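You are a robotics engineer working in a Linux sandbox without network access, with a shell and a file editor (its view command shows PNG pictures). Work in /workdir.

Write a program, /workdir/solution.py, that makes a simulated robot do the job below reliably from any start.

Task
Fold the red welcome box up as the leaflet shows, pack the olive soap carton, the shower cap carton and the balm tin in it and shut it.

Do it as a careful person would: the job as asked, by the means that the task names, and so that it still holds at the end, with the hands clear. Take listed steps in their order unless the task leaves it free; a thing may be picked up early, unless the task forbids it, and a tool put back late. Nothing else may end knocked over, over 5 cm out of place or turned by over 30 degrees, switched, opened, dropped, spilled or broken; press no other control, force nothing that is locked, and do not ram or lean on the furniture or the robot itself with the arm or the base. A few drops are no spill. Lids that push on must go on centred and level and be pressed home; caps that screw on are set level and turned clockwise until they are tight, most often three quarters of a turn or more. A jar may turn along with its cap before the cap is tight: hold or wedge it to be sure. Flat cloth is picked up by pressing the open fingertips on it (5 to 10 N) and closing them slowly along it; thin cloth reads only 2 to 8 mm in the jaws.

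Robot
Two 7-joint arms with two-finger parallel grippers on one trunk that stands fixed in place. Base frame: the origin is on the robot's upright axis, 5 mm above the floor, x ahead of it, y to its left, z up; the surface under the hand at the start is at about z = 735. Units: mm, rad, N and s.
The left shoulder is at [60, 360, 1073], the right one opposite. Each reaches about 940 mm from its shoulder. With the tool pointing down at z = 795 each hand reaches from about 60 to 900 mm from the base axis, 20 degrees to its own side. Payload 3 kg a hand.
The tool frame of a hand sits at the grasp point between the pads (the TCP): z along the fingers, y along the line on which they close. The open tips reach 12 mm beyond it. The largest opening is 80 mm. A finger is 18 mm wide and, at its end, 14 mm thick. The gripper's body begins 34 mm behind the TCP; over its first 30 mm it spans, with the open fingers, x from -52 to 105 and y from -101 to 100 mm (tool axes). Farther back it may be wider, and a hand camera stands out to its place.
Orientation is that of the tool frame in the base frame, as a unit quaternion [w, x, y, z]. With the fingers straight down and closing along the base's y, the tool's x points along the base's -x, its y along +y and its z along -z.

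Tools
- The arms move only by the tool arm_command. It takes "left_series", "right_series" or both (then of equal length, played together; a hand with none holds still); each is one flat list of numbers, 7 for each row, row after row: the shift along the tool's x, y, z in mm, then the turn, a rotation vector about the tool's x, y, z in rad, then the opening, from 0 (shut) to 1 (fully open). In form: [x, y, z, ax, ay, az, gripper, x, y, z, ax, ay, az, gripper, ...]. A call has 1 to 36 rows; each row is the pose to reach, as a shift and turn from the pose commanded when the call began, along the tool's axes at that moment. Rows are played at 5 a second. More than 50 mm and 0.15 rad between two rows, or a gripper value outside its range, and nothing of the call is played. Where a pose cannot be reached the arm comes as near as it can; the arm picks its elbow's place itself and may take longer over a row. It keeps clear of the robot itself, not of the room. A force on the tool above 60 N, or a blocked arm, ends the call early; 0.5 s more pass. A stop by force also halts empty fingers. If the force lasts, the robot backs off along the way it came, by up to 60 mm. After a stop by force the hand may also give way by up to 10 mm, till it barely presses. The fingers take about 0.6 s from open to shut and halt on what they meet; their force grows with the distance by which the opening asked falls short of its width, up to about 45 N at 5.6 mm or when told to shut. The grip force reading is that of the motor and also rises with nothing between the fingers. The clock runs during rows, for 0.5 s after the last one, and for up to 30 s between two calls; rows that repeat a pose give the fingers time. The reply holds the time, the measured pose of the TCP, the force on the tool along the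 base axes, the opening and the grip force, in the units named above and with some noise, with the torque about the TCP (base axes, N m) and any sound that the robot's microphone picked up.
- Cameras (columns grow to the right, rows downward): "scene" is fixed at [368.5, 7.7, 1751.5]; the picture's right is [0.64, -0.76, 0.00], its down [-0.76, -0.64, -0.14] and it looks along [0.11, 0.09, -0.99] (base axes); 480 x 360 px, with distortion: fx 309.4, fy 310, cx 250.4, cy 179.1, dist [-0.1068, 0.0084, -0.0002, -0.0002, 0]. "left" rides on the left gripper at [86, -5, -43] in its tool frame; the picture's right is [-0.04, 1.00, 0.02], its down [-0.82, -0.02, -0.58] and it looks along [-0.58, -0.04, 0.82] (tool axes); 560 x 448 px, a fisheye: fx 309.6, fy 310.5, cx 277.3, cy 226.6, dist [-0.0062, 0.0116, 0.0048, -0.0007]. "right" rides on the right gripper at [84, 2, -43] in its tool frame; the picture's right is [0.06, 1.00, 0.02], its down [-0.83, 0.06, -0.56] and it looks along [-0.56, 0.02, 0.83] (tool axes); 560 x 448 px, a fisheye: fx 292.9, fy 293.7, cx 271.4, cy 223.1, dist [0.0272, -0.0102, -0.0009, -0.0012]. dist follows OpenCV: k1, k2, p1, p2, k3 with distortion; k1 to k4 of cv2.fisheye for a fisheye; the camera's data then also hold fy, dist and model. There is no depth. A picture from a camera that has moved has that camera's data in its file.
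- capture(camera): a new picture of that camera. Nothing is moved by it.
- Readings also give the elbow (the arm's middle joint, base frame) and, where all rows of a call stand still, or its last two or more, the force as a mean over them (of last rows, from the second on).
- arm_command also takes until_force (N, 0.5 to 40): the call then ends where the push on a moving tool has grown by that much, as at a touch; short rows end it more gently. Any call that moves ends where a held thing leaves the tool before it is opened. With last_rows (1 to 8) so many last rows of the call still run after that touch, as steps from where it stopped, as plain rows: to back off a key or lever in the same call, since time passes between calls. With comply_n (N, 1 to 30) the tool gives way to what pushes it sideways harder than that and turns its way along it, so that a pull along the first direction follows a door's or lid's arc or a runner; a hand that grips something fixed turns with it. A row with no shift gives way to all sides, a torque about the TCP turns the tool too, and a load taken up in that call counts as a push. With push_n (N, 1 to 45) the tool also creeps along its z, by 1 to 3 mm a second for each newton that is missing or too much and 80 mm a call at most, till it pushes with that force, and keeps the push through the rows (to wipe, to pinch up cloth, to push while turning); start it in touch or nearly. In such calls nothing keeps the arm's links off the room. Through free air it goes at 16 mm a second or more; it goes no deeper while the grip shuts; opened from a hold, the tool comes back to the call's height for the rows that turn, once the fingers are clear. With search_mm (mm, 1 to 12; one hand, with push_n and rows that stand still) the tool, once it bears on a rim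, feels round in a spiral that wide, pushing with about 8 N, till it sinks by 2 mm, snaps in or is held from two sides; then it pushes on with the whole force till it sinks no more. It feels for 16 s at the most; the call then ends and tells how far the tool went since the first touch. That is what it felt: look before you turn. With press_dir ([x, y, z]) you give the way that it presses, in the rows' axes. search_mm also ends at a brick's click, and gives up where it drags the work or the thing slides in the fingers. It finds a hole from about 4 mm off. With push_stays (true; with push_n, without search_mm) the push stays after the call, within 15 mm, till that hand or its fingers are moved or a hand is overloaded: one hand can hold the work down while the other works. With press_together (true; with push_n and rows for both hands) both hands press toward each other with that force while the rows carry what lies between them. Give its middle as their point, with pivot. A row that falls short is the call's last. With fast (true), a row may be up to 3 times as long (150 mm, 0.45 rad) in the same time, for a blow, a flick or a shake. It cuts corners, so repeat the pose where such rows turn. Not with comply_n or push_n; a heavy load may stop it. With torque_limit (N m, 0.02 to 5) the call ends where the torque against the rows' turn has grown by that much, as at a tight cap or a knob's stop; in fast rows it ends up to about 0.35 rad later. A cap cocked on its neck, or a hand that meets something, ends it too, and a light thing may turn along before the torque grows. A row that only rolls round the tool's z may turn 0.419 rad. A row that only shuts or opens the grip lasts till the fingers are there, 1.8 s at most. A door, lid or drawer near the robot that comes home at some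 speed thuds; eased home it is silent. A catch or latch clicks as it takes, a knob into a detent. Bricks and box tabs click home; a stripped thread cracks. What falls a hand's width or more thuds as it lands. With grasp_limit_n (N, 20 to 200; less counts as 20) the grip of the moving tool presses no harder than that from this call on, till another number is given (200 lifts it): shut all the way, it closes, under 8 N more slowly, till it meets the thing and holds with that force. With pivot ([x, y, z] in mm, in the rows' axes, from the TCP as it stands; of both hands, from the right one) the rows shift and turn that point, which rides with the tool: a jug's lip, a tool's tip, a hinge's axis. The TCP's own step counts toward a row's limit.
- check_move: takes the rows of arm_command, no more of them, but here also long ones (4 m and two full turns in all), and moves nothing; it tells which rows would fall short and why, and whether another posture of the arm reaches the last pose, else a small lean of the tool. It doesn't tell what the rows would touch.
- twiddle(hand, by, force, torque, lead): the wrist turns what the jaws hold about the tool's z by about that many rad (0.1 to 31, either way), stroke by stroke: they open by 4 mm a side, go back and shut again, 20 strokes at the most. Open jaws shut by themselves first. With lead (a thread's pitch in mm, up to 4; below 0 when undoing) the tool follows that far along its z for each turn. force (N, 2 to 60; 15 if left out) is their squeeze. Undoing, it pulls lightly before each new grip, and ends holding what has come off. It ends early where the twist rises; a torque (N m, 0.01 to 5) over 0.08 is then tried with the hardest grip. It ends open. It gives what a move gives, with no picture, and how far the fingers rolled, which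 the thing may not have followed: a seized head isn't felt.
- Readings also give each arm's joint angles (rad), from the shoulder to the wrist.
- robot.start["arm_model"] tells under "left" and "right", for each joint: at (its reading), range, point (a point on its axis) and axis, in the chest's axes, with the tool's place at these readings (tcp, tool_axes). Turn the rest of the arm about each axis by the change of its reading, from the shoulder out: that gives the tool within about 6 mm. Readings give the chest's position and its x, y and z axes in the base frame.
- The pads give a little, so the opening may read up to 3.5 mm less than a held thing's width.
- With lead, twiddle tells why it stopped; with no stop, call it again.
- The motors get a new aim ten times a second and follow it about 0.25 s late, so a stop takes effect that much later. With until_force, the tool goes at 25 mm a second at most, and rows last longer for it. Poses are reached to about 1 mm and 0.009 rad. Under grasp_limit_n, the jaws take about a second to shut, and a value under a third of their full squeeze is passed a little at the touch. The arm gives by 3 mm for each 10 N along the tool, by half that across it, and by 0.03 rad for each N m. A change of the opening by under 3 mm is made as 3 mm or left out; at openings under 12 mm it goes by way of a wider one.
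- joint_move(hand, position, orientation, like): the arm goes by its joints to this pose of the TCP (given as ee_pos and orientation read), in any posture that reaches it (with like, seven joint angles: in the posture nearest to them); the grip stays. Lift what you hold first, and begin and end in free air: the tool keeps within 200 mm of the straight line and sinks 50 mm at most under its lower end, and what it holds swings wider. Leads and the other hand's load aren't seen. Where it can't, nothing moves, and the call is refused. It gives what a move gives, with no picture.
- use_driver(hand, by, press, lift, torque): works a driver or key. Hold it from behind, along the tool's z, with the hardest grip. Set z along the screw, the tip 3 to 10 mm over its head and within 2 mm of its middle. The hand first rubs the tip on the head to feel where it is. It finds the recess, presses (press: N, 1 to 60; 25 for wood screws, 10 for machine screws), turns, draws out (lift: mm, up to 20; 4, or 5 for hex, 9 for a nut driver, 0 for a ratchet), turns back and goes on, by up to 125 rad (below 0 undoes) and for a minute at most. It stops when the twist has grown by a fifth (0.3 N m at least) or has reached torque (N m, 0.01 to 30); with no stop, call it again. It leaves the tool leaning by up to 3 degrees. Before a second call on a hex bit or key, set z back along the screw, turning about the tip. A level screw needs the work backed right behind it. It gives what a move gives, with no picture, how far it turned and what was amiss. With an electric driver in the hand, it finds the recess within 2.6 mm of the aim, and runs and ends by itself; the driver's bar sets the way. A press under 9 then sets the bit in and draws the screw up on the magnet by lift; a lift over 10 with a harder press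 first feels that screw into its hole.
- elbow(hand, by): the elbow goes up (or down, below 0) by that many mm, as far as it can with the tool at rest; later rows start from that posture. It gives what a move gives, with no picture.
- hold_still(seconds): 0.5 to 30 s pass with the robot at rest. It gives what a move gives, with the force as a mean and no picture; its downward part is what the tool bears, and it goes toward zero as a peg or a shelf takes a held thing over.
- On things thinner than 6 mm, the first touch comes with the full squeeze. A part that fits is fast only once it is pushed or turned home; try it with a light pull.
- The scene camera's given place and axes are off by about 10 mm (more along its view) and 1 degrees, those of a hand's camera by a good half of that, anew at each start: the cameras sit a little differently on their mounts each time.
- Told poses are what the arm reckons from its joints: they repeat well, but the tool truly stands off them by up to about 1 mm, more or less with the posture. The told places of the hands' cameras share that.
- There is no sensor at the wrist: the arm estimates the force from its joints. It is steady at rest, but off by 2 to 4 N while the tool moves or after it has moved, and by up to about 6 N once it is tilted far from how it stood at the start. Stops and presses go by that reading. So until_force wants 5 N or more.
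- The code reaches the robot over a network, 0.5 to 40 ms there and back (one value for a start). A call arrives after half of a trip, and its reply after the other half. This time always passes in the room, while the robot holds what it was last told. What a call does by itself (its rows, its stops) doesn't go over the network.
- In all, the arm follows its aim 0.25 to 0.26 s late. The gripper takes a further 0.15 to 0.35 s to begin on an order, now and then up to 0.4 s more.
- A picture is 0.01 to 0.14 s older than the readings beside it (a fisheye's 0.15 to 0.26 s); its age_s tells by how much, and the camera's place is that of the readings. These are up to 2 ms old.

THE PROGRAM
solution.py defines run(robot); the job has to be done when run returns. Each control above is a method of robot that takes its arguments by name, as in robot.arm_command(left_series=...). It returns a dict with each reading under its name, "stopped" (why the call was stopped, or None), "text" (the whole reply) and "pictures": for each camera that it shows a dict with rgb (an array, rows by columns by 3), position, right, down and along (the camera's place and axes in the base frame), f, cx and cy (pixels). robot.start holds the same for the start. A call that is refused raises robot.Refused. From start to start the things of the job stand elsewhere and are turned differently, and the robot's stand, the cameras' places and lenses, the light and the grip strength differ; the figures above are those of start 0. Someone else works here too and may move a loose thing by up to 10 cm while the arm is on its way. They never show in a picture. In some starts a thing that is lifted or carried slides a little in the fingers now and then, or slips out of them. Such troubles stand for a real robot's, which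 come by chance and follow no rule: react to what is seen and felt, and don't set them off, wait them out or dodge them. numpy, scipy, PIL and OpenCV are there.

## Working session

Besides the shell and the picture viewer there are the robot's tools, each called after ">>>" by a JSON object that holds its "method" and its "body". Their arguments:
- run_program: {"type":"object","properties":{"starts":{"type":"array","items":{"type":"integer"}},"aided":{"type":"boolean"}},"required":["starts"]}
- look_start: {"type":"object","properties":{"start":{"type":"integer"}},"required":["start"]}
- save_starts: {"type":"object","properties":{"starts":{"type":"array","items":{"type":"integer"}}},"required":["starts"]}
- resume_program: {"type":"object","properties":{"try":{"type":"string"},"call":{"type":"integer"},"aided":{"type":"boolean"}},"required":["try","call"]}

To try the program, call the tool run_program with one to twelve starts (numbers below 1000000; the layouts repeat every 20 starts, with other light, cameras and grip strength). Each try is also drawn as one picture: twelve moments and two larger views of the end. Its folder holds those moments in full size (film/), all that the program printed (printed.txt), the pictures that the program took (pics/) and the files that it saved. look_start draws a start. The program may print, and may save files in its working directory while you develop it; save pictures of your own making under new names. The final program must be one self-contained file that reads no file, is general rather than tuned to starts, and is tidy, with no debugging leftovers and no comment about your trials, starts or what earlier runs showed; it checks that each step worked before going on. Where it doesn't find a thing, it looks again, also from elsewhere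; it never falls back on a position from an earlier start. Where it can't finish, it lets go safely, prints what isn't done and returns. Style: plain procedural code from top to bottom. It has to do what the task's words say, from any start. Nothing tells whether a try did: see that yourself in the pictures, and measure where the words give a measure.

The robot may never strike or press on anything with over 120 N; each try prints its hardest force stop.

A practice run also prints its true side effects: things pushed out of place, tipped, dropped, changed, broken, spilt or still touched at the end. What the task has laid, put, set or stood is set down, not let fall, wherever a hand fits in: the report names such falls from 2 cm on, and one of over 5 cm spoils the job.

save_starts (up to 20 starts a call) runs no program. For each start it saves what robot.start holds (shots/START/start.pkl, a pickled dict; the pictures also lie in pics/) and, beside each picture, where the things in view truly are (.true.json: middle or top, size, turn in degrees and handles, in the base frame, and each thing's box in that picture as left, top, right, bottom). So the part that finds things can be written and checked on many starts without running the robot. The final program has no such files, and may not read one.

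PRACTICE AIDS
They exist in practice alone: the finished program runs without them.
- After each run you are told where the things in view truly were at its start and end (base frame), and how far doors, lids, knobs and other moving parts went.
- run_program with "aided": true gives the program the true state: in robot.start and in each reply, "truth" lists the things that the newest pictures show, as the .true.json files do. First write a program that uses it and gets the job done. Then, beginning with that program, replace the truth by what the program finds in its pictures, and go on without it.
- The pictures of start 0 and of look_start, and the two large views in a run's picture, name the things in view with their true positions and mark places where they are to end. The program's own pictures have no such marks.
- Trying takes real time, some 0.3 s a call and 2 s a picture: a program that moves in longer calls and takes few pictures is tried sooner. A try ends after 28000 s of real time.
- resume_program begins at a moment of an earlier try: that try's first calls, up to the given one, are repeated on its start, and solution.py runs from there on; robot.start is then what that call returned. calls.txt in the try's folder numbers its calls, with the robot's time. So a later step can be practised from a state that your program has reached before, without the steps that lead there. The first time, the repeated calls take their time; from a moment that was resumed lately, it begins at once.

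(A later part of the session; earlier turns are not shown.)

```bash
cd /workdir && wc -l src/* && cat src/10_head.py src/20_geom.py src/30_motion.py
```

```text
  113 src/10_head.py
   83 src/20_geom.py
  178 src/30_motion.py
  259 src/40_see.py
  198 src/50_place.py
  359 src/60_fold.py
  236 src/70_pack.py
  102 src/80_shut.py
   71 src/90_run.py
 1599 total
"""Fold the red welcome box as its leaflet shows, pack the three toiletries in it and shut it.

Lengths are in mm, angles in degrees and forces in N.  The box frame has its origin on the table
under the middle of the base; u runs toward the box's right side, v toward the lid and z up.
A hand's pose is (middle of the fingertips, rotation matrix, opening).
"""
import re

import cv2
import numpy as np
from scipy import ndimage
from scipy.optimize import least_squares
from scipy.spatial.transform import Rotation

HANDS = ("left", "right")
SIDE = {"left": 1, "right": -1}
SHOULDER = {"left": np.array([60.0, 360.0]), "right": np.array([60.0, -360.0])}
MID_HEADING = {"left": 110.0, "right": 260.0}
PARKED = {"left": (470, 360, 270, 180), "right": (450, -235, 335, 205)}
ELBOW_TUCK = {"left": 0.0, "right": 30.0}
DOWN = np.diag([1.0, -1.0, -1.0])
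UP = np.array([0.0, 0.0, 1.0])
TABLE = 735.0
TIP = 12.0
CARD = 3.0
DOUBLE_WALL = 10.2
FLOOR = 3.5
GRIP_HEIGHT = 6.5
BITE = 4.5
CELL = 4.0
MAP_X = np.arange(100.0, 1050.0, CELL)
MAP_Y = np.arange(-500.0, 800.0, CELL)


def mirrored(outline):
    return [(-u, v) for u, v in outline[::-1]]


def symmetric(half):
    return half + mirrored(half)


def around(outline):
    """Points all along an outline, so close together that no other thing fits between them."""
    sides = zip(np.array(outline, float), np.roll(outline, -1, axis=0))
    return [point for start, end in sides for point in np.linspace(start, end, int(np.linalg.norm(end - start) / 40) + 1, endpoint=False)]


def clear(points, room):
    return [(u, v, room, -np.inf) for u, v in points]


def backed(points, depth):
    return [(u, v, -np.inf, depth) for u, v in points]


SIDE_WALL = [(86.5, -63.1), (137.7, -63.1), (137.7, 63.1), (86.5, 63.1)]
FRONT_EAR = [(89.5, -123.1), (126.2, -123.1), (136.2, -103.1), (136.2, -63.1), (89.5, -63.1)]
BACK_EAR = [(89.5, 63.1), (136.2, 63.1), (136.2, 101.1), (126.2, 121.1), (89.5, 121.1)]
WING = [(82.3, 125.0), (96.3, 132.5), (106.3, 141.5), (116.3, 155.5), (126.3, 174.5), (126.3, 220.5), (82.3, 235.5)]

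# name: (parent, a point of the crease, the way from the crease into the panel, outline in the flat blank)
PANELS = {
    "base": (None, (0, 0), (0, 0), symmetric([(86.5, -66.6), (86.5, 66.6)])),
    "side+": ("base", (86.5, 0), (1, 0), SIDE_WALL),
    "side-": ("base", (-86.5, 0), (-1, 0), mirrored(SIDE_WALL)),
    "front ear+": ("side+", (0, -63.1), (0, -1), FRONT_EAR),
    "front ear-": ("side-", (0, -63.1), (0, -1), mirrored(FRONT_EAR)),
    "back ear+": ("side+", (0, 63.1), (0, 1), BACK_EAR),
    "back ear-": ("side-", (0, 63.1), (0, 1), mirrored(BACK_EAR)),
    "front wall": ("base", (0, -66.6), (0, -1), symmetric([(87.5, -117.6), (87.5, -66.6)])),
    "wall top": ("front wall", (0, -117.6), (0, -1), symmetric([(87.5, -124.4), (87.5, -117.6)])),
    "inner wall": ("wall top", (0, -124.4), (0, -1), symmetric([(81.0, -174.0), (83.7, -124.4)])),
    "back wall": ("base", (0, 66.6), (0, 1), symmetric([(87.5, 66.6), (87.5, 117.5)])),
    "lid": ("back wall", (0, 117.5), (0, 1), symmetric([(83.8, 117.5), (83.8, 240.6)])),
    "wing+": ("lid", (82.3, 0), (1, 0), WING),
    "wing-": ("lid", (-82.3, 0), (-1, 0), mirrored(WING)),
    "flap": ("lid", (0, 240.6), (0, 1), symmetric([(78.0, 240.6), (66.0, 285.5)])),
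}
EARS = [name for name in PANELS if "ear" in name]
MARK = {1: "+", -1: "-"}

LID_RIM = [(88, 117), (126, 175), (126, 220), (66, 286)]
FLAT_NEEDS = clear(around(symmetric([(86, -176), (136, -123), (136, 121)] + LID_RIM[2:])), 34) + backed([(0, 55)], 55)
CHANNEL_NEEDS = clear(around(symmetric([(88, -176)] + LID_RIM)), 22) + backed([(0, 55)], 55)
TRAY_NEEDS = clear(around(symmetric([(88, -70)] + LID_RIM)), 22) + backed([(0, 55)], 55)
TIPPED_NEEDS = clear(around(symmetric([(88, -45)] + LID_RIM[:3] + [(78, 260)])), 22) + backed([(0, 120)], 55)

# job: (the box's turns, the best first; the room and table that the box needs; what the hands need; where the wrists get to)
STATIONS = {
    "walls": ((65, 55, 75, 85), FLAT_NEEDS, clear([(-211, -76), (211, 76), (-168, 0)], 24) + clear([(276, -31), (242, 117), (220, -90)], -15) + backed(symmetric([(60, 25)]), 25),
              {"left": [(180, 35), (140, 75), (110, -110)], "right": [(-130, -35), (-110, -110), (-110, 110), (-94, 0)]}),
    "front": ((15, -10, 0, 25, 35, 45), CHANNEL_NEEDS, clear([(-24, -262), (24, -194)], 34) + clear([(195, 60)], 0) + backed([(-87, -66)], 60),
              {"left": [(86, 123), (86, -170)], "right": [(0, -228), (30, -60)]}),
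    "back": ((5, -10, 15, 25, 35), TRAY_NEEDS, clear([(195, -60), (195, 150)], 0) + backed([(-40, 66), (0, 180)], 50),
             {"left": [(86, -170), (86, 280), (0, 400), (0, 136)], "right": [(-150, 80)]}),
    "wings": ((70, 60, 80, 50, 40), TIPPED_NEEDS, clear([(-200, 121), (200, 273), (-158, 197)], 24) + clear([(265, 166), (231, 314)], -15) + backed(symmetric([(46, 230)]), 25),
              {"left": [(170, 230), (110, 230), (0, 245)], "right": [(-170, 165), (-100, 165)]}),
    "lid": ((10, -10, 0, 20, 30, 40), TRAY_NEEDS, clear([(86, -120), (130, 0)], 5) + clear([(188, -110)], -20) + backed([(0, 0), (0, 150)], 60) + backed([(-87, -66)], 0),
            {"left": [(-28, 400), (-28, 50), (0, 350)], "right": [(55, 0), (0, -180)]}),
}
# job: how far to the right a wrist may get before its elbow comes near the room's wall
RIGHTMOST = {"walls": -80.0, "front": -120.0, "back": -120.0, "wings": -60.0, "lid": -120.0}

# name: (usual size, hue as an angle in the plane of tints, its place along u in the box)
ITEMS = {"olive soap carton": ((62, 42, 20), 243, -3), "shower cap carton": ((60, 40, 18), 125, -52), "balm tin": ((44, 44, 18), 305, 49)}
FRAIL = "shower cap carton"
WHITE_AGAINST_TABLE = np.array([0.25, 0.0])
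TROUBLES = {"stopped": "a hand met something on its way", "short": "a hand could not reach its place", "lost": "the held thing slipped out"}

state = {}


# ---------------------------------------------------------------- geometry

def sind(angle):
    return np.sin(np.radians(angle))


def cosd(angle):
    return np.cos(np.radians(angle))


def wrap(angle, middle=0.0):
    return (angle - middle + 180.0) % 360.0 - 180.0 + middle


def bearing(way):
    return np.degrees(np.arctan2(way[1], way[0]))


def level(heading):
    return np.array([cosd(heading), sind(heading), 0.0])


def turn(axis, angle):
    return cv2.Rodrigues(np.asarray(axis, float) * np.radians(angle))[0]


def attitude(heading, lean=(0.0, 0.0)):
    """A hand that points down, its camera toward `heading`, its wrist leaning by `lean` along the two level axes."""
    return turn((-lean[1], lean[0], 0.0), 1.0) @ turn(UP, heading) @ DOWN


def heading_and_lean(hand, rotation):
    """The inverse of attitude(), with the heading in the range that this hand's wrist can turn through."""
    wrist = -rotation[:, 2]
    sideways = np.hypot(wrist[0], wrist[1])
    lean = wrist[:2] / max(sideways, 1e-9) * np.degrees(np.arctan2(sideways, wrist[2]))
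    upright = turn((lean[1], -lean[0], 0.0), 1.0) @ rotation
    return np.array([wrap(bearing(upright[:, 0]), MID_HEADING[hand]), lean[0], lean[1]])


def to_world(point, box=None):
    box = box or state["box"]
    return np.asarray(point, float) @ turn(UP, box["yaw"]).T + [box["x"], box["y"], box["z"]]


def to_box(point):
    box = state["box"]
    return (np.asarray(point, float) - [box["x"], box["y"], box["z"]]) @ turn(UP, box["yaw"])


def pose(point, rotation, opening, spot=(0.0, 0.0, 0.0)):
    """The hand's pose that puts `spot` of the fingers (tool axes) on `point`; point and rotation in the box frame."""
    return to_world(np.asarray(point, float) - rotation @ np.asarray(spot, float)), turn(UP, state["box"]["yaw"]) @ rotation, opening


def shifted(start, by, opening=None):
    return start[0] + by, start[1], start[2] if opening is None else opening


def backward(distance):
    return distance * level(state["box"]["yaw"] + 90)


def panel_frames(box):
    """For each panel the rotation and shift that take it from the flat blank (mid-card at z = 0) into the world."""
    rotation = turn(UP, box["yaw"]) @ turn((-1, 0, 0), box["tipped"])
    pivot = np.array([0.0, 66.6, 0.0])
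    frames = {"base": (rotation, to_world(pivot + UP * CARD / 2, box) - rotation @ pivot)}
    for name, (parent, crease, way, _) in PANELS.items():
        if parent:
            rotation, shift = frames[parent]
            folded = rotation @ turn((way[1], -way[0], 0), box[name])
            point = np.array([crease[0], crease[1], 0.0])
            frames[name] = (folded, shift + (rotation - folded) @ point)
    return frames


def panel_point(name, u, v, above=0.0):
    """Where a point of the flat blank is now, in the box frame."""
    rotation, shift = panel_frames(state["box"])[name]
    return to_box(rotation @ np.array([u, v, above]) + shift)


# ---------------------------------------------------------------- moving

def measured(hand):
    reply = state["reply"]
    w, x, y, z = reply[hand + "_orientation"]
    rotation = Rotation.from_quat([x, y, z, w]).as_matrix()
    return np.array(reply[hand + "_ee_pos"]) + TIP * rotation[:, 2], rotation, reply[hand + "_gripper_width"]


def force_on(hand):
    return np.array(state["reply"][hand + "_contact_force"])


def send(rows, **options):
    """Play poses (per hand, equally many) as rows.  Tells how it ended: "done", "stopped", "short" or "lost".

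    Card that folds away between open jaws ends a call as a lost thing would, so the rows go on after such a stop.
    """
    first = 0
    while first < len(next(iter(rows.values()))):
        series = {}
        for hand, poses in rows.items():
            tip, axes, _ = state[hand]
            numbers = []
            for point, rotation, opening in poses[first:first + 36]:
                numbers += list(axes.T @ (point - TIP * rotation[:, 2] - tip + TIP * axes[:, 2]))
                numbers += list(Rotation.from_matrix(axes.T @ rotation).as_rotvec())
                numbers.append(np.clip(opening / 80.0, 0.0, 1.0))
            series[hand + "_series"] = [float(number) for number in numbers]
        reply = state["reply"] = state["robot"].arm_command(**series, **options)
        state["clicks"] += reply["text"].count("click")
        short = [hand for hand in rows if hand + " hand out of reach" in reply["text"]]
        for hand, poses in rows.items():
            begin, end = state[hand], poses[first:first + 36][-1]
            if hand in short or "now the measured one" in reply["text"]:
                state[hand] = measured(hand)[:2] + (end[2],)
            elif reply["stopped"]:
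                state[hand] = nearest_on_path([begin] + poses[first:first + 36], measured(hand)[0])
            else:
                state[hand] = end
        if "left the tool" in (reply["stopped"] or ""):
            if state["carrying"] or any(hand + " hand" in reply["stopped"] and state[hand][2] == 0 for hand in HANDS):
                state["carrying"] = False
                return "lost"
            first += int(re.search(r"row (\d+)", reply["stopped"]).group(1))
        elif reply["stopped"] or short:
            return "stopped" if reply["stopped"] else "short"
        else:
            first += 36
    return "done"


def nearest_on_path(poses, point):
    feet = []
    for begin, end in zip(poses, poses[1:]):
        way = end[0] - begin[0]
        feet.append((begin[0] + way * np.clip((point - begin[0]) @ way / max(way @ way, 1e-9), 0, 1), end[1], end[2]))
    return min(feet, key=lambda foot: np.linalg.norm(foot[0] - point))


def follow(paths, speed=200.0, spin=38.0, wait=0, **options):
    """Lead the hands through their waypoints together, at `speed` mm/s and `spin` degrees/s at most."""
    rows = {hand: [] for hand in paths}
    last = {hand: state[hand] for hand in paths}
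    for index in range(max(len(path) for path in paths.values())):
        goal = {hand: path[min(index, len(path) - 1)] for hand, path in paths.items()}
        begin = {hand: heading_and_lean(hand, last[hand][1]) for hand in paths}
        change = {hand: heading_and_lean(hand, goal[hand][1]) - begin[hand] for hand in paths}
        seconds = max(max(np.linalg.norm(goal[hand][0] - last[hand][0]) / speed, np.linalg.norm(change[hand]) / spin) for hand in paths)
        steps = max(1, int(np.ceil(5 * seconds - 0.05)))
        for hand in paths:
            for part in np.arange(1, steps + 1) / steps:
                angles = begin[hand] + part * change[hand]
                rows[hand].append((last[hand][0] + part * (goal[hand][0] - last[hand][0]), attitude(angles[0], angles[1:]), goal[hand][2]))
        last = goal
    return send({hand: poses + poses[-1:] * wait for hand, poses in rows.items()}, **options)


def move(paths, **options):
    """Like follow(), for moves that have to get to their end."""
    outcome = follow(paths, **options)
    if outcome != "done":
        raise RuntimeError(TROUBLES[outcome])


def pause(seconds):
    state["reply"] = state["robot"].hold_still(seconds=seconds)


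def set_jaws(hand, opening, **options):
    follow({hand: [shifted(state[hand], 0.0, opening)]}, wait=2, **options)
    return measured(hand)[2]


def settle(hands):
    """For hands at rest in free air: bring the pose that is kept for them into line with their readings."""
    for hand in hands:
        error = measured(hand)[0] - state[hand][0]
        state[hand] = shifted(state[hand], error * (1.0 if np.linalg.norm(error) > 2.5 else 0.3))


def rise(hands, height=70.0):
    move({hand: [shifted(state[hand], (height - 5) * UP), shifted(state[hand], height * UP)] for hand in hands}, speed=150, wait=1)
    settle(hands)


def travel(goals, height):
    """Go up to `height` above the table, across, and down to the goals, the last bit slowly and by feel."""
    across, down = {}, {}
    for hand, goal in goals.items():
        top = max(state["box"]["z"] + height, goal[0][2])
        across[hand] = [shifted(state[hand], UP * max(0.0, top - state[hand][0][2])), shifted(goal, UP * (top - goal[0][2]))]
        if top > goal[0][2]:
            across[hand].append(shifted(goal, UP * min(20.0, top - goal[0][2])))
            down[hand] = [goal]
    move(across, wait=1)
    settle(goals)
    if down:
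        move(down, speed=25, until_force=15)


def feel(ways, force=6.0, speed=10.0):
    """Move hands along their ways until one of them touches.  Tells whether it did."""
    return follow({hand: [shifted(state[hand], way)] for hand, way in ways.items()}, speed=speed, until_force=force) == "stopped"


def push_down(hand, force):
    """Go down, step by step, till the hand bears on something with this force."""
    for _ in range(10):
        missing = force - force_on(hand)[2]
        if missing < 2 or follow({hand: [shifted(state[hand], -min(8.0, 1 + 0.45 * missing) * UP)]}, speed=20, wait=1) != "done":
            break


def usual_posture(hand, goal):
    """Rough joint angles for a pose.  Where the right arm reaches far, its elbow is tucked in, off the room's walls."""
    way = goal[0][:2] - SHOULDER[hand]
    swing, tuck = bearing(way), np.interp(np.linalg.norm(way), [450, 580], [0, ELBOW_TUCK[hand]])
    return np.radians([swing + tuck, 6, -tuck, 120, 0, 50, swing + 180 - heading_and_lean(hand, goal[1])[0]])


def swing_to(hand, goal):
    """Go to a pose in free air by the joints, into the usual posture."""
    tip, rotation, _ = goal
    try:
        state["reply"] = state["robot"].joint_move(hand=hand, position=(tip - TIP * rotation[:, 2]).tolist(), like=usual_posture(hand, goal).tolist(),
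                                                   orientation=np.roll(Rotation.from_matrix(rotation).as_quat(), 1).tolist())
        state[hand] = measured(hand)
    except state["robot"].Refused:
        note('refused')
        travel({hand: goal}, 0)
    if state["reply"]["stopped"]:
        raise RuntimeError(TROUBLES["stopped"])


def untwist(hands):
    """Bring arms whose joints have wandered back into their usual posture."""
    for hand in hands:
        if np.abs(state["reply"][hand + "_joint angles"] - usual_posture(hand, state[hand]))[[0, 2, 4]].max() > 0.4:
            swing_to(hand, state[hand])


def park():
    """Take the open hands up to their own sides."""
    goals = {hand: (np.array([x, y, state["box"]["z"] + height]), attitude(heading), 80) for hand, (x, y, height, heading) in PARKED.items()}
    swing_to("right", goals["right"])
    travel(goals, 270)
    untwist(["left"])


def hold_down(hand, force, by=np.zeros(3)):
    """Press on what the fingertips touch, shifting them by `by`, and keep pressing."""
    for _ in range(2):
        down = [float(number) for number in state[hand][1].T @ -UP]
        follow({hand: [shifted(state[hand], by)]}, speed=10.0, wait=5, push_n=force, push_stays=True, press_dir=down)
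        by = 0.17 * force_on(hand) * [1, 1, 0]
```

```bash
cd /workdir && cat src/50_place.py
```

```text
# ---------------------------------------------------------------- finding the blank and turning it to the hands

def within_reach(hand, point, reach=740.0):
    way = np.append(point[:2] - SHOULDER[hand], 0.0)
    return point + way * (np.clip(np.linalg.norm(way), 300.0, reach) / np.linalg.norm(way) - 1)


def survey():
    """Find the blank, fit the cameras' mounts to it and map the table."""
    for x, y in ((460, 240), (560, 330), (420, 60)):
        move({"left": [(np.array([x, y, TABLE + 340]), attitude(180, (20, 0)), 80)],
              "right": [(np.array([400, -200, TABLE + 320]), attitude(200), 80)]})
        views = snap(HANDS)
        box = find_blank(views, TABLE)
        if box:
            break
    else:
        raise RuntimeError("the flat box was not found")
    middle = to_world((0, 40, 290), box)
    for left, right, lean in ((120, 290, 0), (60, 200, 0), (90, 245, 30)):
        move({"left": [(within_reach("left", middle + (150 - 4 * lean) * level(left)), attitude(left, -lean * level(left)), 80)],
              "right": [(within_reach("right", middle + (190 + 6 * lean) * level(right)), attitude(right), 80)]})
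        views += snap(HANDS[::-1])
    state["box"], state["share"] = fit_box(views, box, {"x": 30, "y": 30, "z": 15, "yaw": 8}, (20, 10, 5, 3, 3), trim=True)
    note('survey', state['share'], state["box"], state["trims"])
    map_table(views)


def blank_is_known():
    return state["share"] > 0.6


def crowding(places, yaw, needs):
    """For places (x, y) of the box: how far each (u, v, room, depth) of `needs` lacks room from other things and depth on the table."""
    needs = np.asarray(needs, float)
    points = np.asarray(places)[..., None, :] + needs[:, :2] @ turn(UP, yaw)[:2, :2].T
    return np.maximum(0.0, np.concatenate([needs[:, 2] - room_at(points), needs[:, 3] - on_table(points)], axis=-1))


def best_place(job):
    """The place for a job where the box and the hands have room and the wrists are in easy reach, away from the room's wall."""
    yaws, box_needs, hand_needs, wrists = STATIONS[job]
    places = np.mgrid[350:950:8.0, -100:500:8.0].reshape(2, -1).T
    options = []
    for yaw in yaws:
        costs = np.sum(crowding(places, yaw, box_needs + hand_needs) ** 2, axis=1) + 2 * abs(yaw - yaws[0])
        for hand in HANDS:
            for wrist in wrists[hand]:
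                spots = places + turn(UP, yaw)[:2, :2] @ wrist
                reach = np.linalg.norm(spots - SHOULDER[hand], axis=1)
                costs += np.maximum((reach - 590) / 45, (560 - reach) / 55) ** 4 + (np.maximum(RIGHTMOST[job] - spots[:, 1], 0) / 8) ** 2
        options.append((costs.min(), *places[costs.argmin()], yaw))
    note('place', job, min(options))
    _, x, y, yaw = min(options)
    return {"x": x, "y": y, "yaw": wrap(yaw, state["box"]["yaw"])}


def sliding_way(goal, needs):
    """Places of the box from where it lies to the goal, clear of the other things."""
    box = state["box"]
    count = int(abs(goal["yaw"] - box["yaw"]) / 8 + np.hypot(goal["x"] - box["x"], goal["y"] - box["y"]) / 40) + 4
    straight = np.linspace([box["x"], box["y"], box["yaw"]], [goal["x"], goal["y"], goal["yaw"]], count)

    def places(bends):
        return [dict(box, x=x, y=y, yaw=yaw) for x, y, yaw in straight + np.pad(bends.reshape(-1, 2), ((1, 1), (0, 1)))]

    def costs(bends):
        steps = np.diff(np.pad(bends.reshape(-1, 2), ((1, 1), (0, 0))), axis=0)
        lacks = np.array([crowding((place["x"], place["y"]), place["yaw"], needs) for place in places(bends)])
        borne = np.linspace(lacks[0].max(), lacks[-1].max(), count)[:, None]
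        return np.concatenate([0.5 * steps.ravel(), np.diff(steps, axis=0).ravel(), 2 * np.maximum(lacks - borne, 0).ravel()])

    return places(least_squares(costs, np.ones(2 * count - 4), x_scale=10.0, diff_step=0.01, max_nfev=30).x)


def pushing_spots():
    """Where fingertips can move the flat blank: points, the ways into the card there, and which lie on its edge and not on its face."""
    _, points, ways = (part[::6] for part in rim_samples())
    points, inward = points * [1, 1, 0], np.cross(UP, ways)
    free = np.all([(first_hits(flat_blank(0, 0, 0, 0), 1e4 * UP, points + depth * inward + aside * ways)[0] >= 0) == (depth > 0)
                   for depth, width in ((4, 8), (-6, 18), (-30, 18)) for aside in (-width, width)], axis=0)
    points, inward = points[free], inward[free]
    return np.vstack([points, points + 22 * inward]), np.vstack([inward, inward]), np.repeat([True, False], len(points))


def pushing_heading(hand, inward):
    """In the box frame: the heading at which the hand lies along an edge, its camera away from the other hand."""
    usual = 180 - 45 * SIDE[hand] - state["box"]["yaw"]
    return (bearing(inward) - usual + 90) % 180 + usual - 90


def can_push(hand, point, inward, place):
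    heading = pushing_heading(hand, inward)
    parts = to_world(point - 12 * inward + [[0, 0, 0], 110 * level(heading), 105 * level(heading + 90), 105 * level(heading - 90)], place)
    in_reach = 320 < np.linalg.norm(parts[0, :2] - SHOULDER[hand]) < 770 and abs(heading + place["yaw"] - MID_HEADING[hand]) < 135
    return in_reach and on_table(parts[0]) > 12 and np.all(room_at(parts) > [22, -15, -15, -15])


def stays_on(spots, before, after):
    """For each pair of spots: whether fingers there take the blank from one place to the next without sliding along its edge."""
    points, inward, on_edge = spots
    middle, gyration = np.array([0.0, 50.0, 0.0]), 135.0
    push = (to_world(middle, after) - to_world(middle, before)) @ turn(UP, before["yaw"])
    twist = gyration * np.radians(after["yaw"] - before["yaw"])
    between, half = (points[:, None] + points) / 2 - middle, (points[:, None] - points) / 2
    length = np.linalg.norm(half, axis=-1, keepdims=True) + 1
    couple = np.cross(UP, half) * (gyration * twist - np.cross(between, push)[..., 2:]) / (2 * length ** 2)
    squeezes = np.linspace(-0.9, 0.9, 19)[:, None, None, None] * np.hypot(np.linalg.norm(push), twist) * half / length
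    shares = couple + squeezes * np.outer(on_edge, on_edge)[..., None]
    left, right = (np.sum(force * way, axis=-1) > cosd(24) * np.linalg.norm(force, axis=-1)
                   for force, way in ((push / 2 + shares, inward[:, None]), (push / 2 - shares, inward)))
    return np.any((left | ~on_edge[:, None]) & (right | ~on_edge), axis=0)


def best_push(way, slipped):
    """Each hand's spot for moving the blank far along its way, and the places gone through.

    Fingers on its face may slip, and so may those near the spots where they have `slipped` before.
    """
    spots = points, inward, on_edge = pushing_spots()
    apart = points[:, None] - points
    going, steps = np.linalg.norm(apart, axis=-1) > 220, -1
    for before, place in zip([None] + way, way):
        going = going & np.outer(*([can_push(hand, *spot, place) for spot in zip(points, inward)] for hand in HANDS))
        going &= apart @ level(100 - place["yaw"]) > 130
        if before:
            going &= stays_on(spots, before, place)
        steps = steps + going
    sureness = np.where(on_edge, 1.0, 0.45)
    for point in slipped:
        sureness[np.linalg.norm(points - point, axis=1) < 40] *= 0.6
    pair = np.unravel_index(np.argmax((steps + 0.2 * ndimage.uniform_filter(1.0 * steps)) * np.outer(sureness, sureness)), steps.shape)
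    return {hand: [part[index] for part in spots] for hand, index in zip(HANDS, pair)}, way[:steps[pair] + 1]


def push_blank(spots, way):
    """Set the fingertips down at their spots and move the blank along the way."""
    if len(way) < 2:
        raise RuntimeError("the hands have no room to move the blank")
    rotations = {hand: attitude(pushing_heading(hand, inward)) for hand, (_, inward, _) in spots.items()}
    travel({hand: pose(point - 15 * on_edge * inward + 12 * UP, rotations[hand], 0) for hand, (point, inward, on_edge) in spots.items()}, 120)
    paths = {}
    for hand, (point, inward, on_edge) in spots.items():
        if not feel({hand: -22 * UP}):
            raise RuntimeError("the table was not felt")
        tip = point - 8.5 * on_edge * inward + (to_box(measured(hand)[0])[2] + (1.0 if on_edge else -2.5)) * UP
        tips = [tip] * len(way) + [tip + 4 * UP - 6 * on_edge * inward]
        paths[hand] = [(to_world(tip, place), turn(UP, place["yaw"]) @ rotations[hand], 0) for tip, place in zip(tips, way + way[-1:])]
    note('push', [(np.round(p[:2]).tolist(), bool(e)) for p, _, e in spots.values()], round(way[-1]['yaw'] - way[0]['yaw']))
    move(paths, speed=20)
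    state["box"] = way[-1]
    rise(HANDS)


def look(ranges, v=50.0):
    """Look at the box from both hands' sides, if need be from higher up, and fit its place and the angles named in `ranges`."""
    box = state["box"]
    lowest = max(170.0, placed(box, *rim_samples()[:2])[:, 2].max() - box["z"] + 70)
    heading = np.clip(wrap(box["yaw"] + 10, 60), 45, 85)
    headings = {"left": heading, "right": heading + 170}
    spreads = dict({"x": 20, "y": 20, "yaw": 8}, **{name: 8 for name in ranges})
    for height in (lowest, lowest + 90):
        places = {hand: within_reach(hand, to_world((0, v, height)) + 150 * level(headings[hand])) for hand in HANDS}
        travel({hand: (places[hand], attitude(headings[hand]), 80) for hand in HANDS}, height)
        untwist(HANDS)
        views = state["views"] = snap(HANDS)
        near, searched = (fit_box(views, guess, spreads) for guess in (box, search_box(views, box, ranges)))
        found, share = near if near[1] > searched[1] - 0.03 else searched
        if share > 0.35:
            state["box"] = found
            seen(views, box, ranges, box, 0, (near, searched))
            return
    raise RuntimeError("the box was not seen as it should be")


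def distance_between(place, other):
    return np.linalg.norm([place["x"] - other["x"], place["y"] - other["y"], 3 * (place["yaw"] - other["yaw"])])


def lay_out():
    """Slide the flat blank to where both hands can work on its sides."""
    slipped = []
    look({})
    for _ in range(10):
        goal = best_place("walls")
        if distance_between(state["box"], goal) < 18:
            break
        spots, way = best_push(sliding_way(goal, FLAT_NEEDS), slipped)
        push_blank(spots, way)
        look({})
        if distance_between(state["box"], way[-1]) > 0.7 * distance_between(way[0], way[-1]):
            slipped += [point for point, _, _ in spots.values()]


def lies_ready():
    return distance_between(state["box"], best_place("walls")) < 35
```

```bash
cd /workdir && cat src/60_fold.py; cat dev/final.py dev/build.py dev/lint.py
```

```text
# ---------------------------------------------------------------- folding

def leading_corner(rotation, way, opening=0.0):
    """The outer corner of the fingertips (tool axes) that lies farthest along `way`."""
    corners = [np.array([x, y * (opening / 2 + 13), 0.0]) for x in (-8.5, 8.5) for y in (-1, 1)]
    return max(corners, key=lambda corner: rotation @ corner @ way)


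def facing_in(hand, lean=0.0):
    """A hand at its own side of the box, its camera and its wrist's lean pointing away from the other hand."""
    heading = 90 - 90 * SIDE[hand]
    return attitude(heading, lean * level(heading))


def press(hand, force, by=(0.0, 0.0, 0.0)):
    """Lower the fingertips onto the card under them and hold it down, drawing it by `by` (box frame)."""
    if not feel({hand: -20 * UP}):
        raise RuntimeError("the card was not under the holding hand")
    hold_down(hand, force, to_world(by) - to_world((0, 0, 0)))


def folding_pose(fold, angle, radius):
    """A finger's corner on the outer face of a panel that stands at `angle` about a crease on the table."""
    outward = level(fold["outward"])
    rotation = attitude(fold["heading"], np.interp(angle, [40, 110], [0, 15]) * outward)
    along, normal = cosd(angle) * outward + sind(angle) * UP, sind(angle) * outward - cosd(angle) * UP
    spot = leading_corner(rotation, -normal if angle > 90 else -outward, fold["opening"])
    return pose(fold["crease"] + UP * CARD / 2 + radius * along + normal * CARD / 2, rotation, fold["opening"], spot)


def before_edge(fold):
    return shifted(folding_pose(fold, 0, fold["width"] + 9), 7 * UP)


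def bite_edge(hand, fold, lifted):
    """Press a finger's upright corner into a flat panel's edge and lift that off the table, to the angle `lifted`."""
    outward = level(fold["outward"])
    if not feel({hand: -17 * UP}, speed=6) or to_box(measured(hand)[0])[2] > 4:
        raise RuntimeError("the table was not felt before the card's edge")
    fold["crease"] = fold["crease"] + UP * to_box(state[hand][0])[2]
    move({hand: [folding_pose(fold, 0, fold["width"] - BITE - 1)]}, speed=12)
    fold["crease"] = fold["crease"] + outward * (outward @ (to_box(measured(hand)[0]) - to_box(folding_pose(fold, 0, fold["width"])[0])))
    move({hand: [folding_pose(fold, angle, fold["width"] - BITE) for angle in np.linspace(0, lifted, 7)]}, speed=12)


def carry_over(hand, fold, final, dwell):
    """Carry a lifted panel on past upright to `final`, let the crease set, and let the panel come back."""
    angles = np.append(np.arange(36, final, 6), final)
    move({hand: [folding_pose(fold, angle, np.interp(angle, [50, 100], [fold["width"] - BITE, 31])) for angle in angles]}, speed=30)
    pause(dwell)
    move({hand: [folding_pose(fold, angle, 33) for angle in np.linspace(final, 65, 7)]}, speed=60)


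def fold_up(hand, holder, panel, v, final, dwell):
    """Fold up this hand's side wall or wing, while the other hand holds down the panel that it hangs on."""
    sign = SIDE[hand]
    _, crease, _, outline = PANELS[panel + "+"]
    fold = {"crease": np.array([sign * crease[0], v, 0]), "width": max(u for u, _ in outline) - crease[0],
            "outward": 90 - 90 * sign, "heading": 55 - 90 * sign, "opening": 72}
    aside, lean = (50, 10) if panel == "side" else (44, 15)
    travel({holder: pose((-sign * aside, v, CARD + 10), facing_in(holder, lean), 50), hand: before_edge(fold)}, 90)
    press(holder, 26)
    bite_edge(hand, fold, 30)
    carry_over(hand, fold, final, dwell)
    rise([hand])
    rise([holder], 90)
    state["box"][panel + MARK[sign]] = 0.57 * final


def fold_sides():
    for hand, holder in (HANDS, HANDS[::-1]):
        if state["box"]["side" + MARK[SIDE[hand]]] < 75:
            fold_up(hand, holder, "side", 0, 149, 10)


def sides_stand():
    look({"side+": (0, 100), "side-": (0, 100)})
    return min(state["box"]["side+"], state["box"]["side-"]) >= 75


def on_side_wall(hand, v, lean):
    """A hold astride this hand's side wall, leaning toward the lid: (panel, point, rotation)."""
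    sign = SIDE[hand]
    return "side" + MARK[sign], (sign * 114, v, 0), turn((0, sign, 0), 90) @ attitude(90, (0, lean))


def on_flap():
    return "flap", (0, 262, 0), turn((-1, 0, 0), 90) @ DOWN


def holding(hold, box, opening):
    rotation, shift = panel_frames(box)[hold[0]]
    return rotation @ hold[1] + shift, rotation @ hold[2], opening


def pinch(hand, hold, height=100.0, opening=44.0):
    ready = holding(hold, state["box"], opening)
    travel({hand: shifted(ready, -36 * ready[1][:, 2])}, height)
    move({hand: [ready]}, speed=25, until_force=15)
    if not 0.2 < set_jaws(hand, 0, grasp_limit_n=200) < 6:
        raise RuntimeError("the card is not in the jaws")


def let_go(hand, opening=36, back=70):
    set_jaws(hand, opening)
    move({hand: [shifted(state[hand], -back * state[hand][1][:, 2])]}, speed=120)


def lead(hand, hold, stages):
    move({hand: [holding(hold, stage, 0) for stage in stages]}, speed=70, spin=21)
    state["box"] = stages[-1]


def carry(hand, hold, goal):
    """Tip or fold the box by the panel that the hand holds, till its angles are as `goal` says."""
    box = state["box"]
    count = 1 + int(max(abs(goal[key] - box[key]) for key in goal) / 8)
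    lead(hand, hold, [dict(box, **{key: box[key] + step / count * (goal[key] - box[key]) for key in goal}) for step in range(1, count + 1)])


def slide_to(job, hold):
    """Slide the box, by the panel that the left hand holds, to the best place for a job."""
    lead("left", hold, sliding_way(best_place(job), STATIONS[job][1])[1:])


def fold_ear(hand, end, final):
    """Sweep the ear at the front (end -1) or back (end 1) of this hand's side wall round to `final`.

    The fingers lean away from the ear, so that only their tips push it, low down, where it doesn't tilt the wall.
    """
    sign = SIDE[hand]
    crease = panel_point("side" + MARK[sign], sign * 104, end * 63.1)
    path = []
    for angle in np.append(-35, np.linspace(0, final, 15)):
        along, normal = np.array([-sign * sind(angle), end * cosd(angle), 0]), np.array([sign * cosd(angle), end * sind(angle), 0])
        rotation = attitude(90 - 90 * sign, (sign * np.interp(angle, [0, 90, 130, 160], [7, 18, 18, 6]), end * np.interp(angle, [0, 60, 100, 140], [5, 15, 15, 8])))
        spot = (np.interp(angle, [70, 110], [-8.5, 8.5]), sign * end * np.interp(angle, [0, 40], [3, 13]), 0)
        lift = np.interp(angle, [10, 90], [0, 12])
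        path.append(pose(crease + 40 * along + normal * CARD / 2 + lift * UP, rotation, 0, spot))
    travel({hand: path[0]}, 75)
    move({hand: path}, speed=25, until_force=30)
    pause(3)
    move({hand: path[:7:-2]}, speed=100)
    rise([hand], 55)
    state["box"][("front ear" if end < 0 else "back ear") + MARK[sign]] = 85.0


def fold_ears_of(hand, holder):
    hold = on_side_wall(holder, 0, 20)
    travel({hand: pose((SIDE[hand] * 170, -50, 100), facing_in(hand, 6), 0)}, 80)
    state["box"][hold[0]] = 73.0
    pinch(holder, hold)
    for end in (-1, 1):
        fold_ear(hand, end, 160)
    travel({hand: pose((SIDE[hand] * 190, 0, 100), facing_in(hand, 6), 0)}, 80)
    carry(holder, hold, {hold[0]: 92})
    let_go(holder)
    state["box"].update({hold[0]: 84.0, "side" + MARK[SIDE[hand]]: 74.0})


def fold_ears():
    for hand, holder in (HANDS[::-1], HANDS):
        if min(state["box"][name] for name in EARS if name.endswith(MARK[SIDE[hand]])) < 45:
            fold_ears_of(hand, holder)


def ears_are_in():
    look({name: (0, 100) for name in EARS + ["side+", "side-"]}, 20)
    return min(state["box"][name] for name in EARS) >= 45


def rolling_pose(fold, wall, roll, radius, heading, lean, opening=None):
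    """The inner finger on the inner wall's outer face, with the front wall at `wall` and the rest bent over by `roll`.

    Without an opening given, the outer finger lies against the upright front wall.
    """
    def way(angle):
        return np.array([0, -cosd(angle), sind(angle)])

    knuckle = UP * CARD / 2 + 51 * way(wall) + 6.8 * way(wall + min(0.83 * roll, 93))
    normal = way(wall + roll - 90)
    rotation = attitude(heading, lean * level(-90))
    corner = knuckle + radius * way(wall + roll) + normal * CARD / 2
    inner = corner - 13 * rotation[:, 1]
    if wall + roll > 120:
        inner += normal * max(0.0, (corner - inner) @ normal)
    if opening is None:
        opening = (inner[1] + 2) / cosd(lean)
    return pose(fold["crease"] + inner, rotation, opening, (8.5, opening / 2, 0))


def loosen_front(fold):
    """Lift the front wall by its edge till its crease gives a little, so that the edge stays off the table for a fingertip to get under it."""
    travel({"right": before_edge(fold)}, 90)
    bite_edge("right", fold, 12)
    move({"right": [folding_pose(fold, angle, fold["width"] - np.interp(angle, [12, 45], [BITE, 3])) for angle in range(15, 44, 4)]}, speed=25)


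def raise_front(fold):
    """Stand the front wall up against the ears."""
    travel({"right": before_edge(fold)}, 40)
    bite_edge("right", fold, 12)
    stages = [(18, 45, 145, 6), (25, 44.5, 145, 14), (32, 43.5, 145, 22), (42, 41, 150, 22), (54, 38, 160, 22), (64, 36, 170, 22),
              (74, 30, 180, 22), (80, 13, 180, 22), (90, 13, 180, 22)]
    move({"right": [rolling_pose(fold, wall, 0, radius, heading, lean, 70) for wall, radius, heading, lean in stages]}, speed=25, spin=15)


def crease_wall_top(fold):
    """Bend the top of the front wall over, pressing so close to it that its outer crease gives and not the inner one."""
    move({"right": [rolling_pose(fold, 90, roll, np.interp(roll, [30, 80], [13, 24]), 180, 22, 70) for roll in range(10, 91, 10)]}, speed=12)
    push_down("right", 16)
    pause(4)
    move({"right": [rolling_pose(fold, 90, roll, radius, 180, 22, 70) for roll, radius in ((60, 22), (68, 42), (90, 44))]}, speed=25)
    move({"right": [rolling_pose(fold, 90, 100, 44, 180, 22, opening) for opening in np.linspace(62, 43, 6)]}, speed=8, spin=12)


def regain_front(fold, wall, roll):
    """Bring a front wall that is creased, but has sprung back, upright again."""
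    fold["crease"] = fold["crease"] + [0, BITE, 0]
    path = [rolling_pose(fold, angle, roll, 44, 180, 22, 43) for angle in np.linspace(wall, 90, 8)]
    travel({"right": shifted(path[0], backward(-8) + 3 * UP)}, 110)
    move({"right": path}, speed=15, until_force=25)


def astride_front(fold, opening, height):
    return pose(fold["crease"] + [8.5, opening / 2 - 2, height], attitude(180), opening)


def roll_front(fold):
    """Roll the inner wall down over the ears, and take it and the front wall deep into the jaws."""
    let_go("left", 30, 130)
    move({"right": [rolling_pose(fold, 90, roll, radius, 180, lean) for roll, radius, lean in np.linspace((100, 44, 22), (150, 37, 0), 11)]}, speed=10, spin=10, until_force=30)
    move({"right": [astride_front(fold, *stage) for stage in ((32, 24), (38, 20), (40, 12))]}, speed=10, wait=2, until_force=30)
    move({"right": [astride_front(fold, opening, 12) for opening in range(36, 11, -4)]}, speed=5)


def squeeze_front(tries):
    """Squeeze the inner wall against the ears, with a new grip each time that it sticks on the floor.  Tells whether it is there."""
    for _ in range(tries - 1):
        width = set_jaws("right", 0, grasp_limit_n=200)
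        if width < 1.5 * CARD:
            raise RuntimeError("the front wall is not in the jaws")
        if width < DOUBLE_WALL:
            return True
        set_jaws("right", width + 7)
    return set_jaws("right", 0) < DOUBLE_WALL


def lock_front(fold):
    """Bring the inner wall over its slots and push it down with the palm, gripping lightly, till both tabs click home."""
    state["clicks"] = 0
    for loose, gripped in ((9, 35), (15, 42), (20, 45), (20, 45), (15, 45)):
        if squeeze_front(5):
            follow({"right": [astride_front(fold, 14, 12)]}, wait=2)
            push_down("right", loose)
            squeeze_front(3)
            set_jaws("right", 0, grasp_limit_n=20)
            push_down("right", gripped)
        follow({"right": [astride_front(fold, 20, 12)]}, wait=2)
        if state["clicks"] > 1:
            push_down("right", 25)
            break
    follow({"right": [shifted(astride_front(fold, 40, 14), 0.0, 60)]}, wait=2)
    rise(["right"], 100)
    state["box"].update({name: 90.0 for name in ("front wall", "wall top", "inner wall", "side+", "side-", "front ear+", "front ear-")})


def fold_front():
    fold = {"crease": np.array([20.0, -66.6, 0]), "width": 107.4, "outward": -90, "heading": 145, "opening": 70}
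    hold = on_side_wall("left", 34, 28)
    travel({"right": pose((-160, -140, 150), attitude(180), 70)}, 150)
    state["box"]["side+"] = 90.0
    pinch("left", hold)
    slide_to("front", hold)
    roll = state["box"]["wall top"] + state["box"]["inner wall"]
    if roll > 80:
        regain_front(fold, state["box"]["front wall"], min(roll, 120))
    else:
        loosen_front(dict(fold))
        raise_front(fold)
        crease_wall_top(fold)
    roll_front(fold)
    lock_front(fold)


def front_is_locked():
    look({name: (0, 90) for name in (["front wall"] if state["clicks"] else ["front wall", "wall top", "inner wall", "side+", "side-"])}, 20)
    return state["clicks"] > 0 and state["box"]["front wall"] > 80


def fold_back():
    """Tip the tray over its back crease, so that the table folds the back wall, and set it down again."""
    hold = on_side_wall("left", -25, -35)
    park()
    pinch("left", hold)
    slide_to("back", hold)
    carry("left", hold, {"tipped": 92, "back wall": 92})
    pause(6)
    carry("left", hold, {"tipped": 0, "back wall": 52})
    let_go("left", 30, 50)
    move({"left": [pose((86, -45, 150), attitude(90), 30)]})


def back_is_creased():
    look({"back wall": (0, 70)}, 80)
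    return state["box"]["back wall"] > 25


def fold_flap():
    """Take the raised lid by its flap, lay it flat, bend the flap over and turn the wings toward the hands."""
    park()
    pinch("left", on_flap(), 230)
    carry("left", on_flap(), {"tipped": state["box"]["back wall"], "lid": 0, "flap": 90})
    carry("left", on_flap(), {"flap": 116})
    pause(4)
    carry("left", on_flap(), {"flap": 88})
    slide_to("wings", on_flap())
    let_go("left", 56)
    state["box"]["flap"] = 70.0


def is_turned_for(job):
    return min(abs(wrap(state["box"]["yaw"] - yaw)) for yaw in STATIONS[job][0]) < 15


def flap_is_bent():
    look({"back wall": (0, 70), "tipped": (0, 70), "flap": (0, 100)}, 150)
    return state["box"]["flap"] > 45 and abs(state["box"]["back wall"] - state["box"]["tipped"]) < 6 and is_turned_for("wings")


def fold_wings():
    for hand, holder in (HANDS, HANDS[::-1]):
        if state["box"]["wing" + MARK[SIDE[hand]]] < 82:
            fold_up(hand, holder, "wing", 197, 162, 5)


def wings_stand():
    look({"back wall": (0, 70), "tipped": (0, 70), "flap": (0, 100), "wing+": (0, 115), "wing-": (0, 115)}, 150)
    return min(state["box"]["wing+"], state["box"]["wing-"]) >= 82


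def set_tray_down():
    """Turn the box by its flap so that its front is toward the right hand, and rock it back onto its base."""
    park()
    state["box"]["flap"] = 86.0
    pinch("left", on_flap(), 150, 60)
    slide_to("lid", on_flap())
    carry("left", on_flap(), {"tipped": 0, "flap": 70})
    let_go("left")


def stands_on_base():
    look({"back wall": (0, 70), "tipped": (0, 70), "flap": (0, 100)}, 80)
    upright = state["box"]["tipped"] < 5
    if upright:
        state["box"].update({"back wall": state["box"]["back wall"] - state["box"]["tipped"], "tipped": 0.0})
    return upright and is_turned_for("lid")


"""final.py: solution.py from src without the development calls."""
import glob, re
src = '\n\n\n'.join(open(f).read().strip('\n') for f in sorted(glob.glob('/workdir/src/*.py'))) + '\n'
src = re.sub(r"(?m)^ *(note\(|tag\(|seen\(|failed\(\)|steps = begin\().*\n", '', src)
src = src.replace('for attempt in range(3):', 'for _ in range(3):')
open('/workdir/solution.py', 'w').write(src); compile(src, 'solution.py', 'exec')
print(len(src.splitlines()), 'lines', max(map(len, src.splitlines())), 'wide')
"""build.py [OPTIONS [RUN TAG]]: solution.py from src + shim, with the state at TAG of RUN."""
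import sys, glob, pickle, base64, zlib
src = ''.join(open(f).read() for f in sorted(glob.glob('/workdir/src/*.py')))
src += '\n' + open('/workdir/dev/shim.py').read(); saved = None
if len(sys.argv) > 2:
    sys.path.insert(0, '/workdir/dev'); from show import records
    m = [m for m in records(sys.argv[2], 'marks.pkl') if m[0] == sys.argv[3]][0]
    saved = base64.b64encode(zlib.compress(pickle.dumps(m))).decode(); print('resume at call', m[1])
src += f'\nSAVED = {saved!r}\nOPTIONS = dict({sys.argv[1] if len(sys.argv) > 1 else ""})\n'
open('/workdir/solution.py', 'w').write(src); compile(src, 'solution.py', 'exec')
import ast,sys,builtins,re
s=open(sys.argv[1] if len(sys.argv)>1 else 'solution.py').read(); t=ast.parse(s)
defined=set(dir(builtins)); used={}
for n in ast.walk(t):
    if isinstance(n,(ast.FunctionDef,ast.ClassDef)): defined.add(n.name)
    elif isinstance(n,ast.arg): defined.add(n.arg)
    elif isinstance(n,ast.alias): defined.add((n.asname or n.name).split('.')[0])
    elif isinstance(n,ast.ExceptHandler) and n.name: defined.add(n.name)
    elif isinstance(n,ast.Name):
        if isinstance(n.ctx,ast.Store): defined.add(n.id)
        else: used[n.id]=1
print('undefined',[u for u in used if u not in defined],'unused',[d for d in defined-set(dir(builtins)) if d not in used])
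import symtable
g=symtable.symtable(s,'s','exec'); top={x.get_name() for x in g.get_symbols() if x.is_assigned() or x.is_imported() or x.is_namespace()}|set(dir(builtins))
def walk(tb):
    for c in tb.get_children():
        bad=[x.get_name() for x in c.get_symbols() if x.is_global() and x.get_name() not in top]
        if bad: print('global?',c.get_name(),bad)
        walk(c)
walk(g)
```

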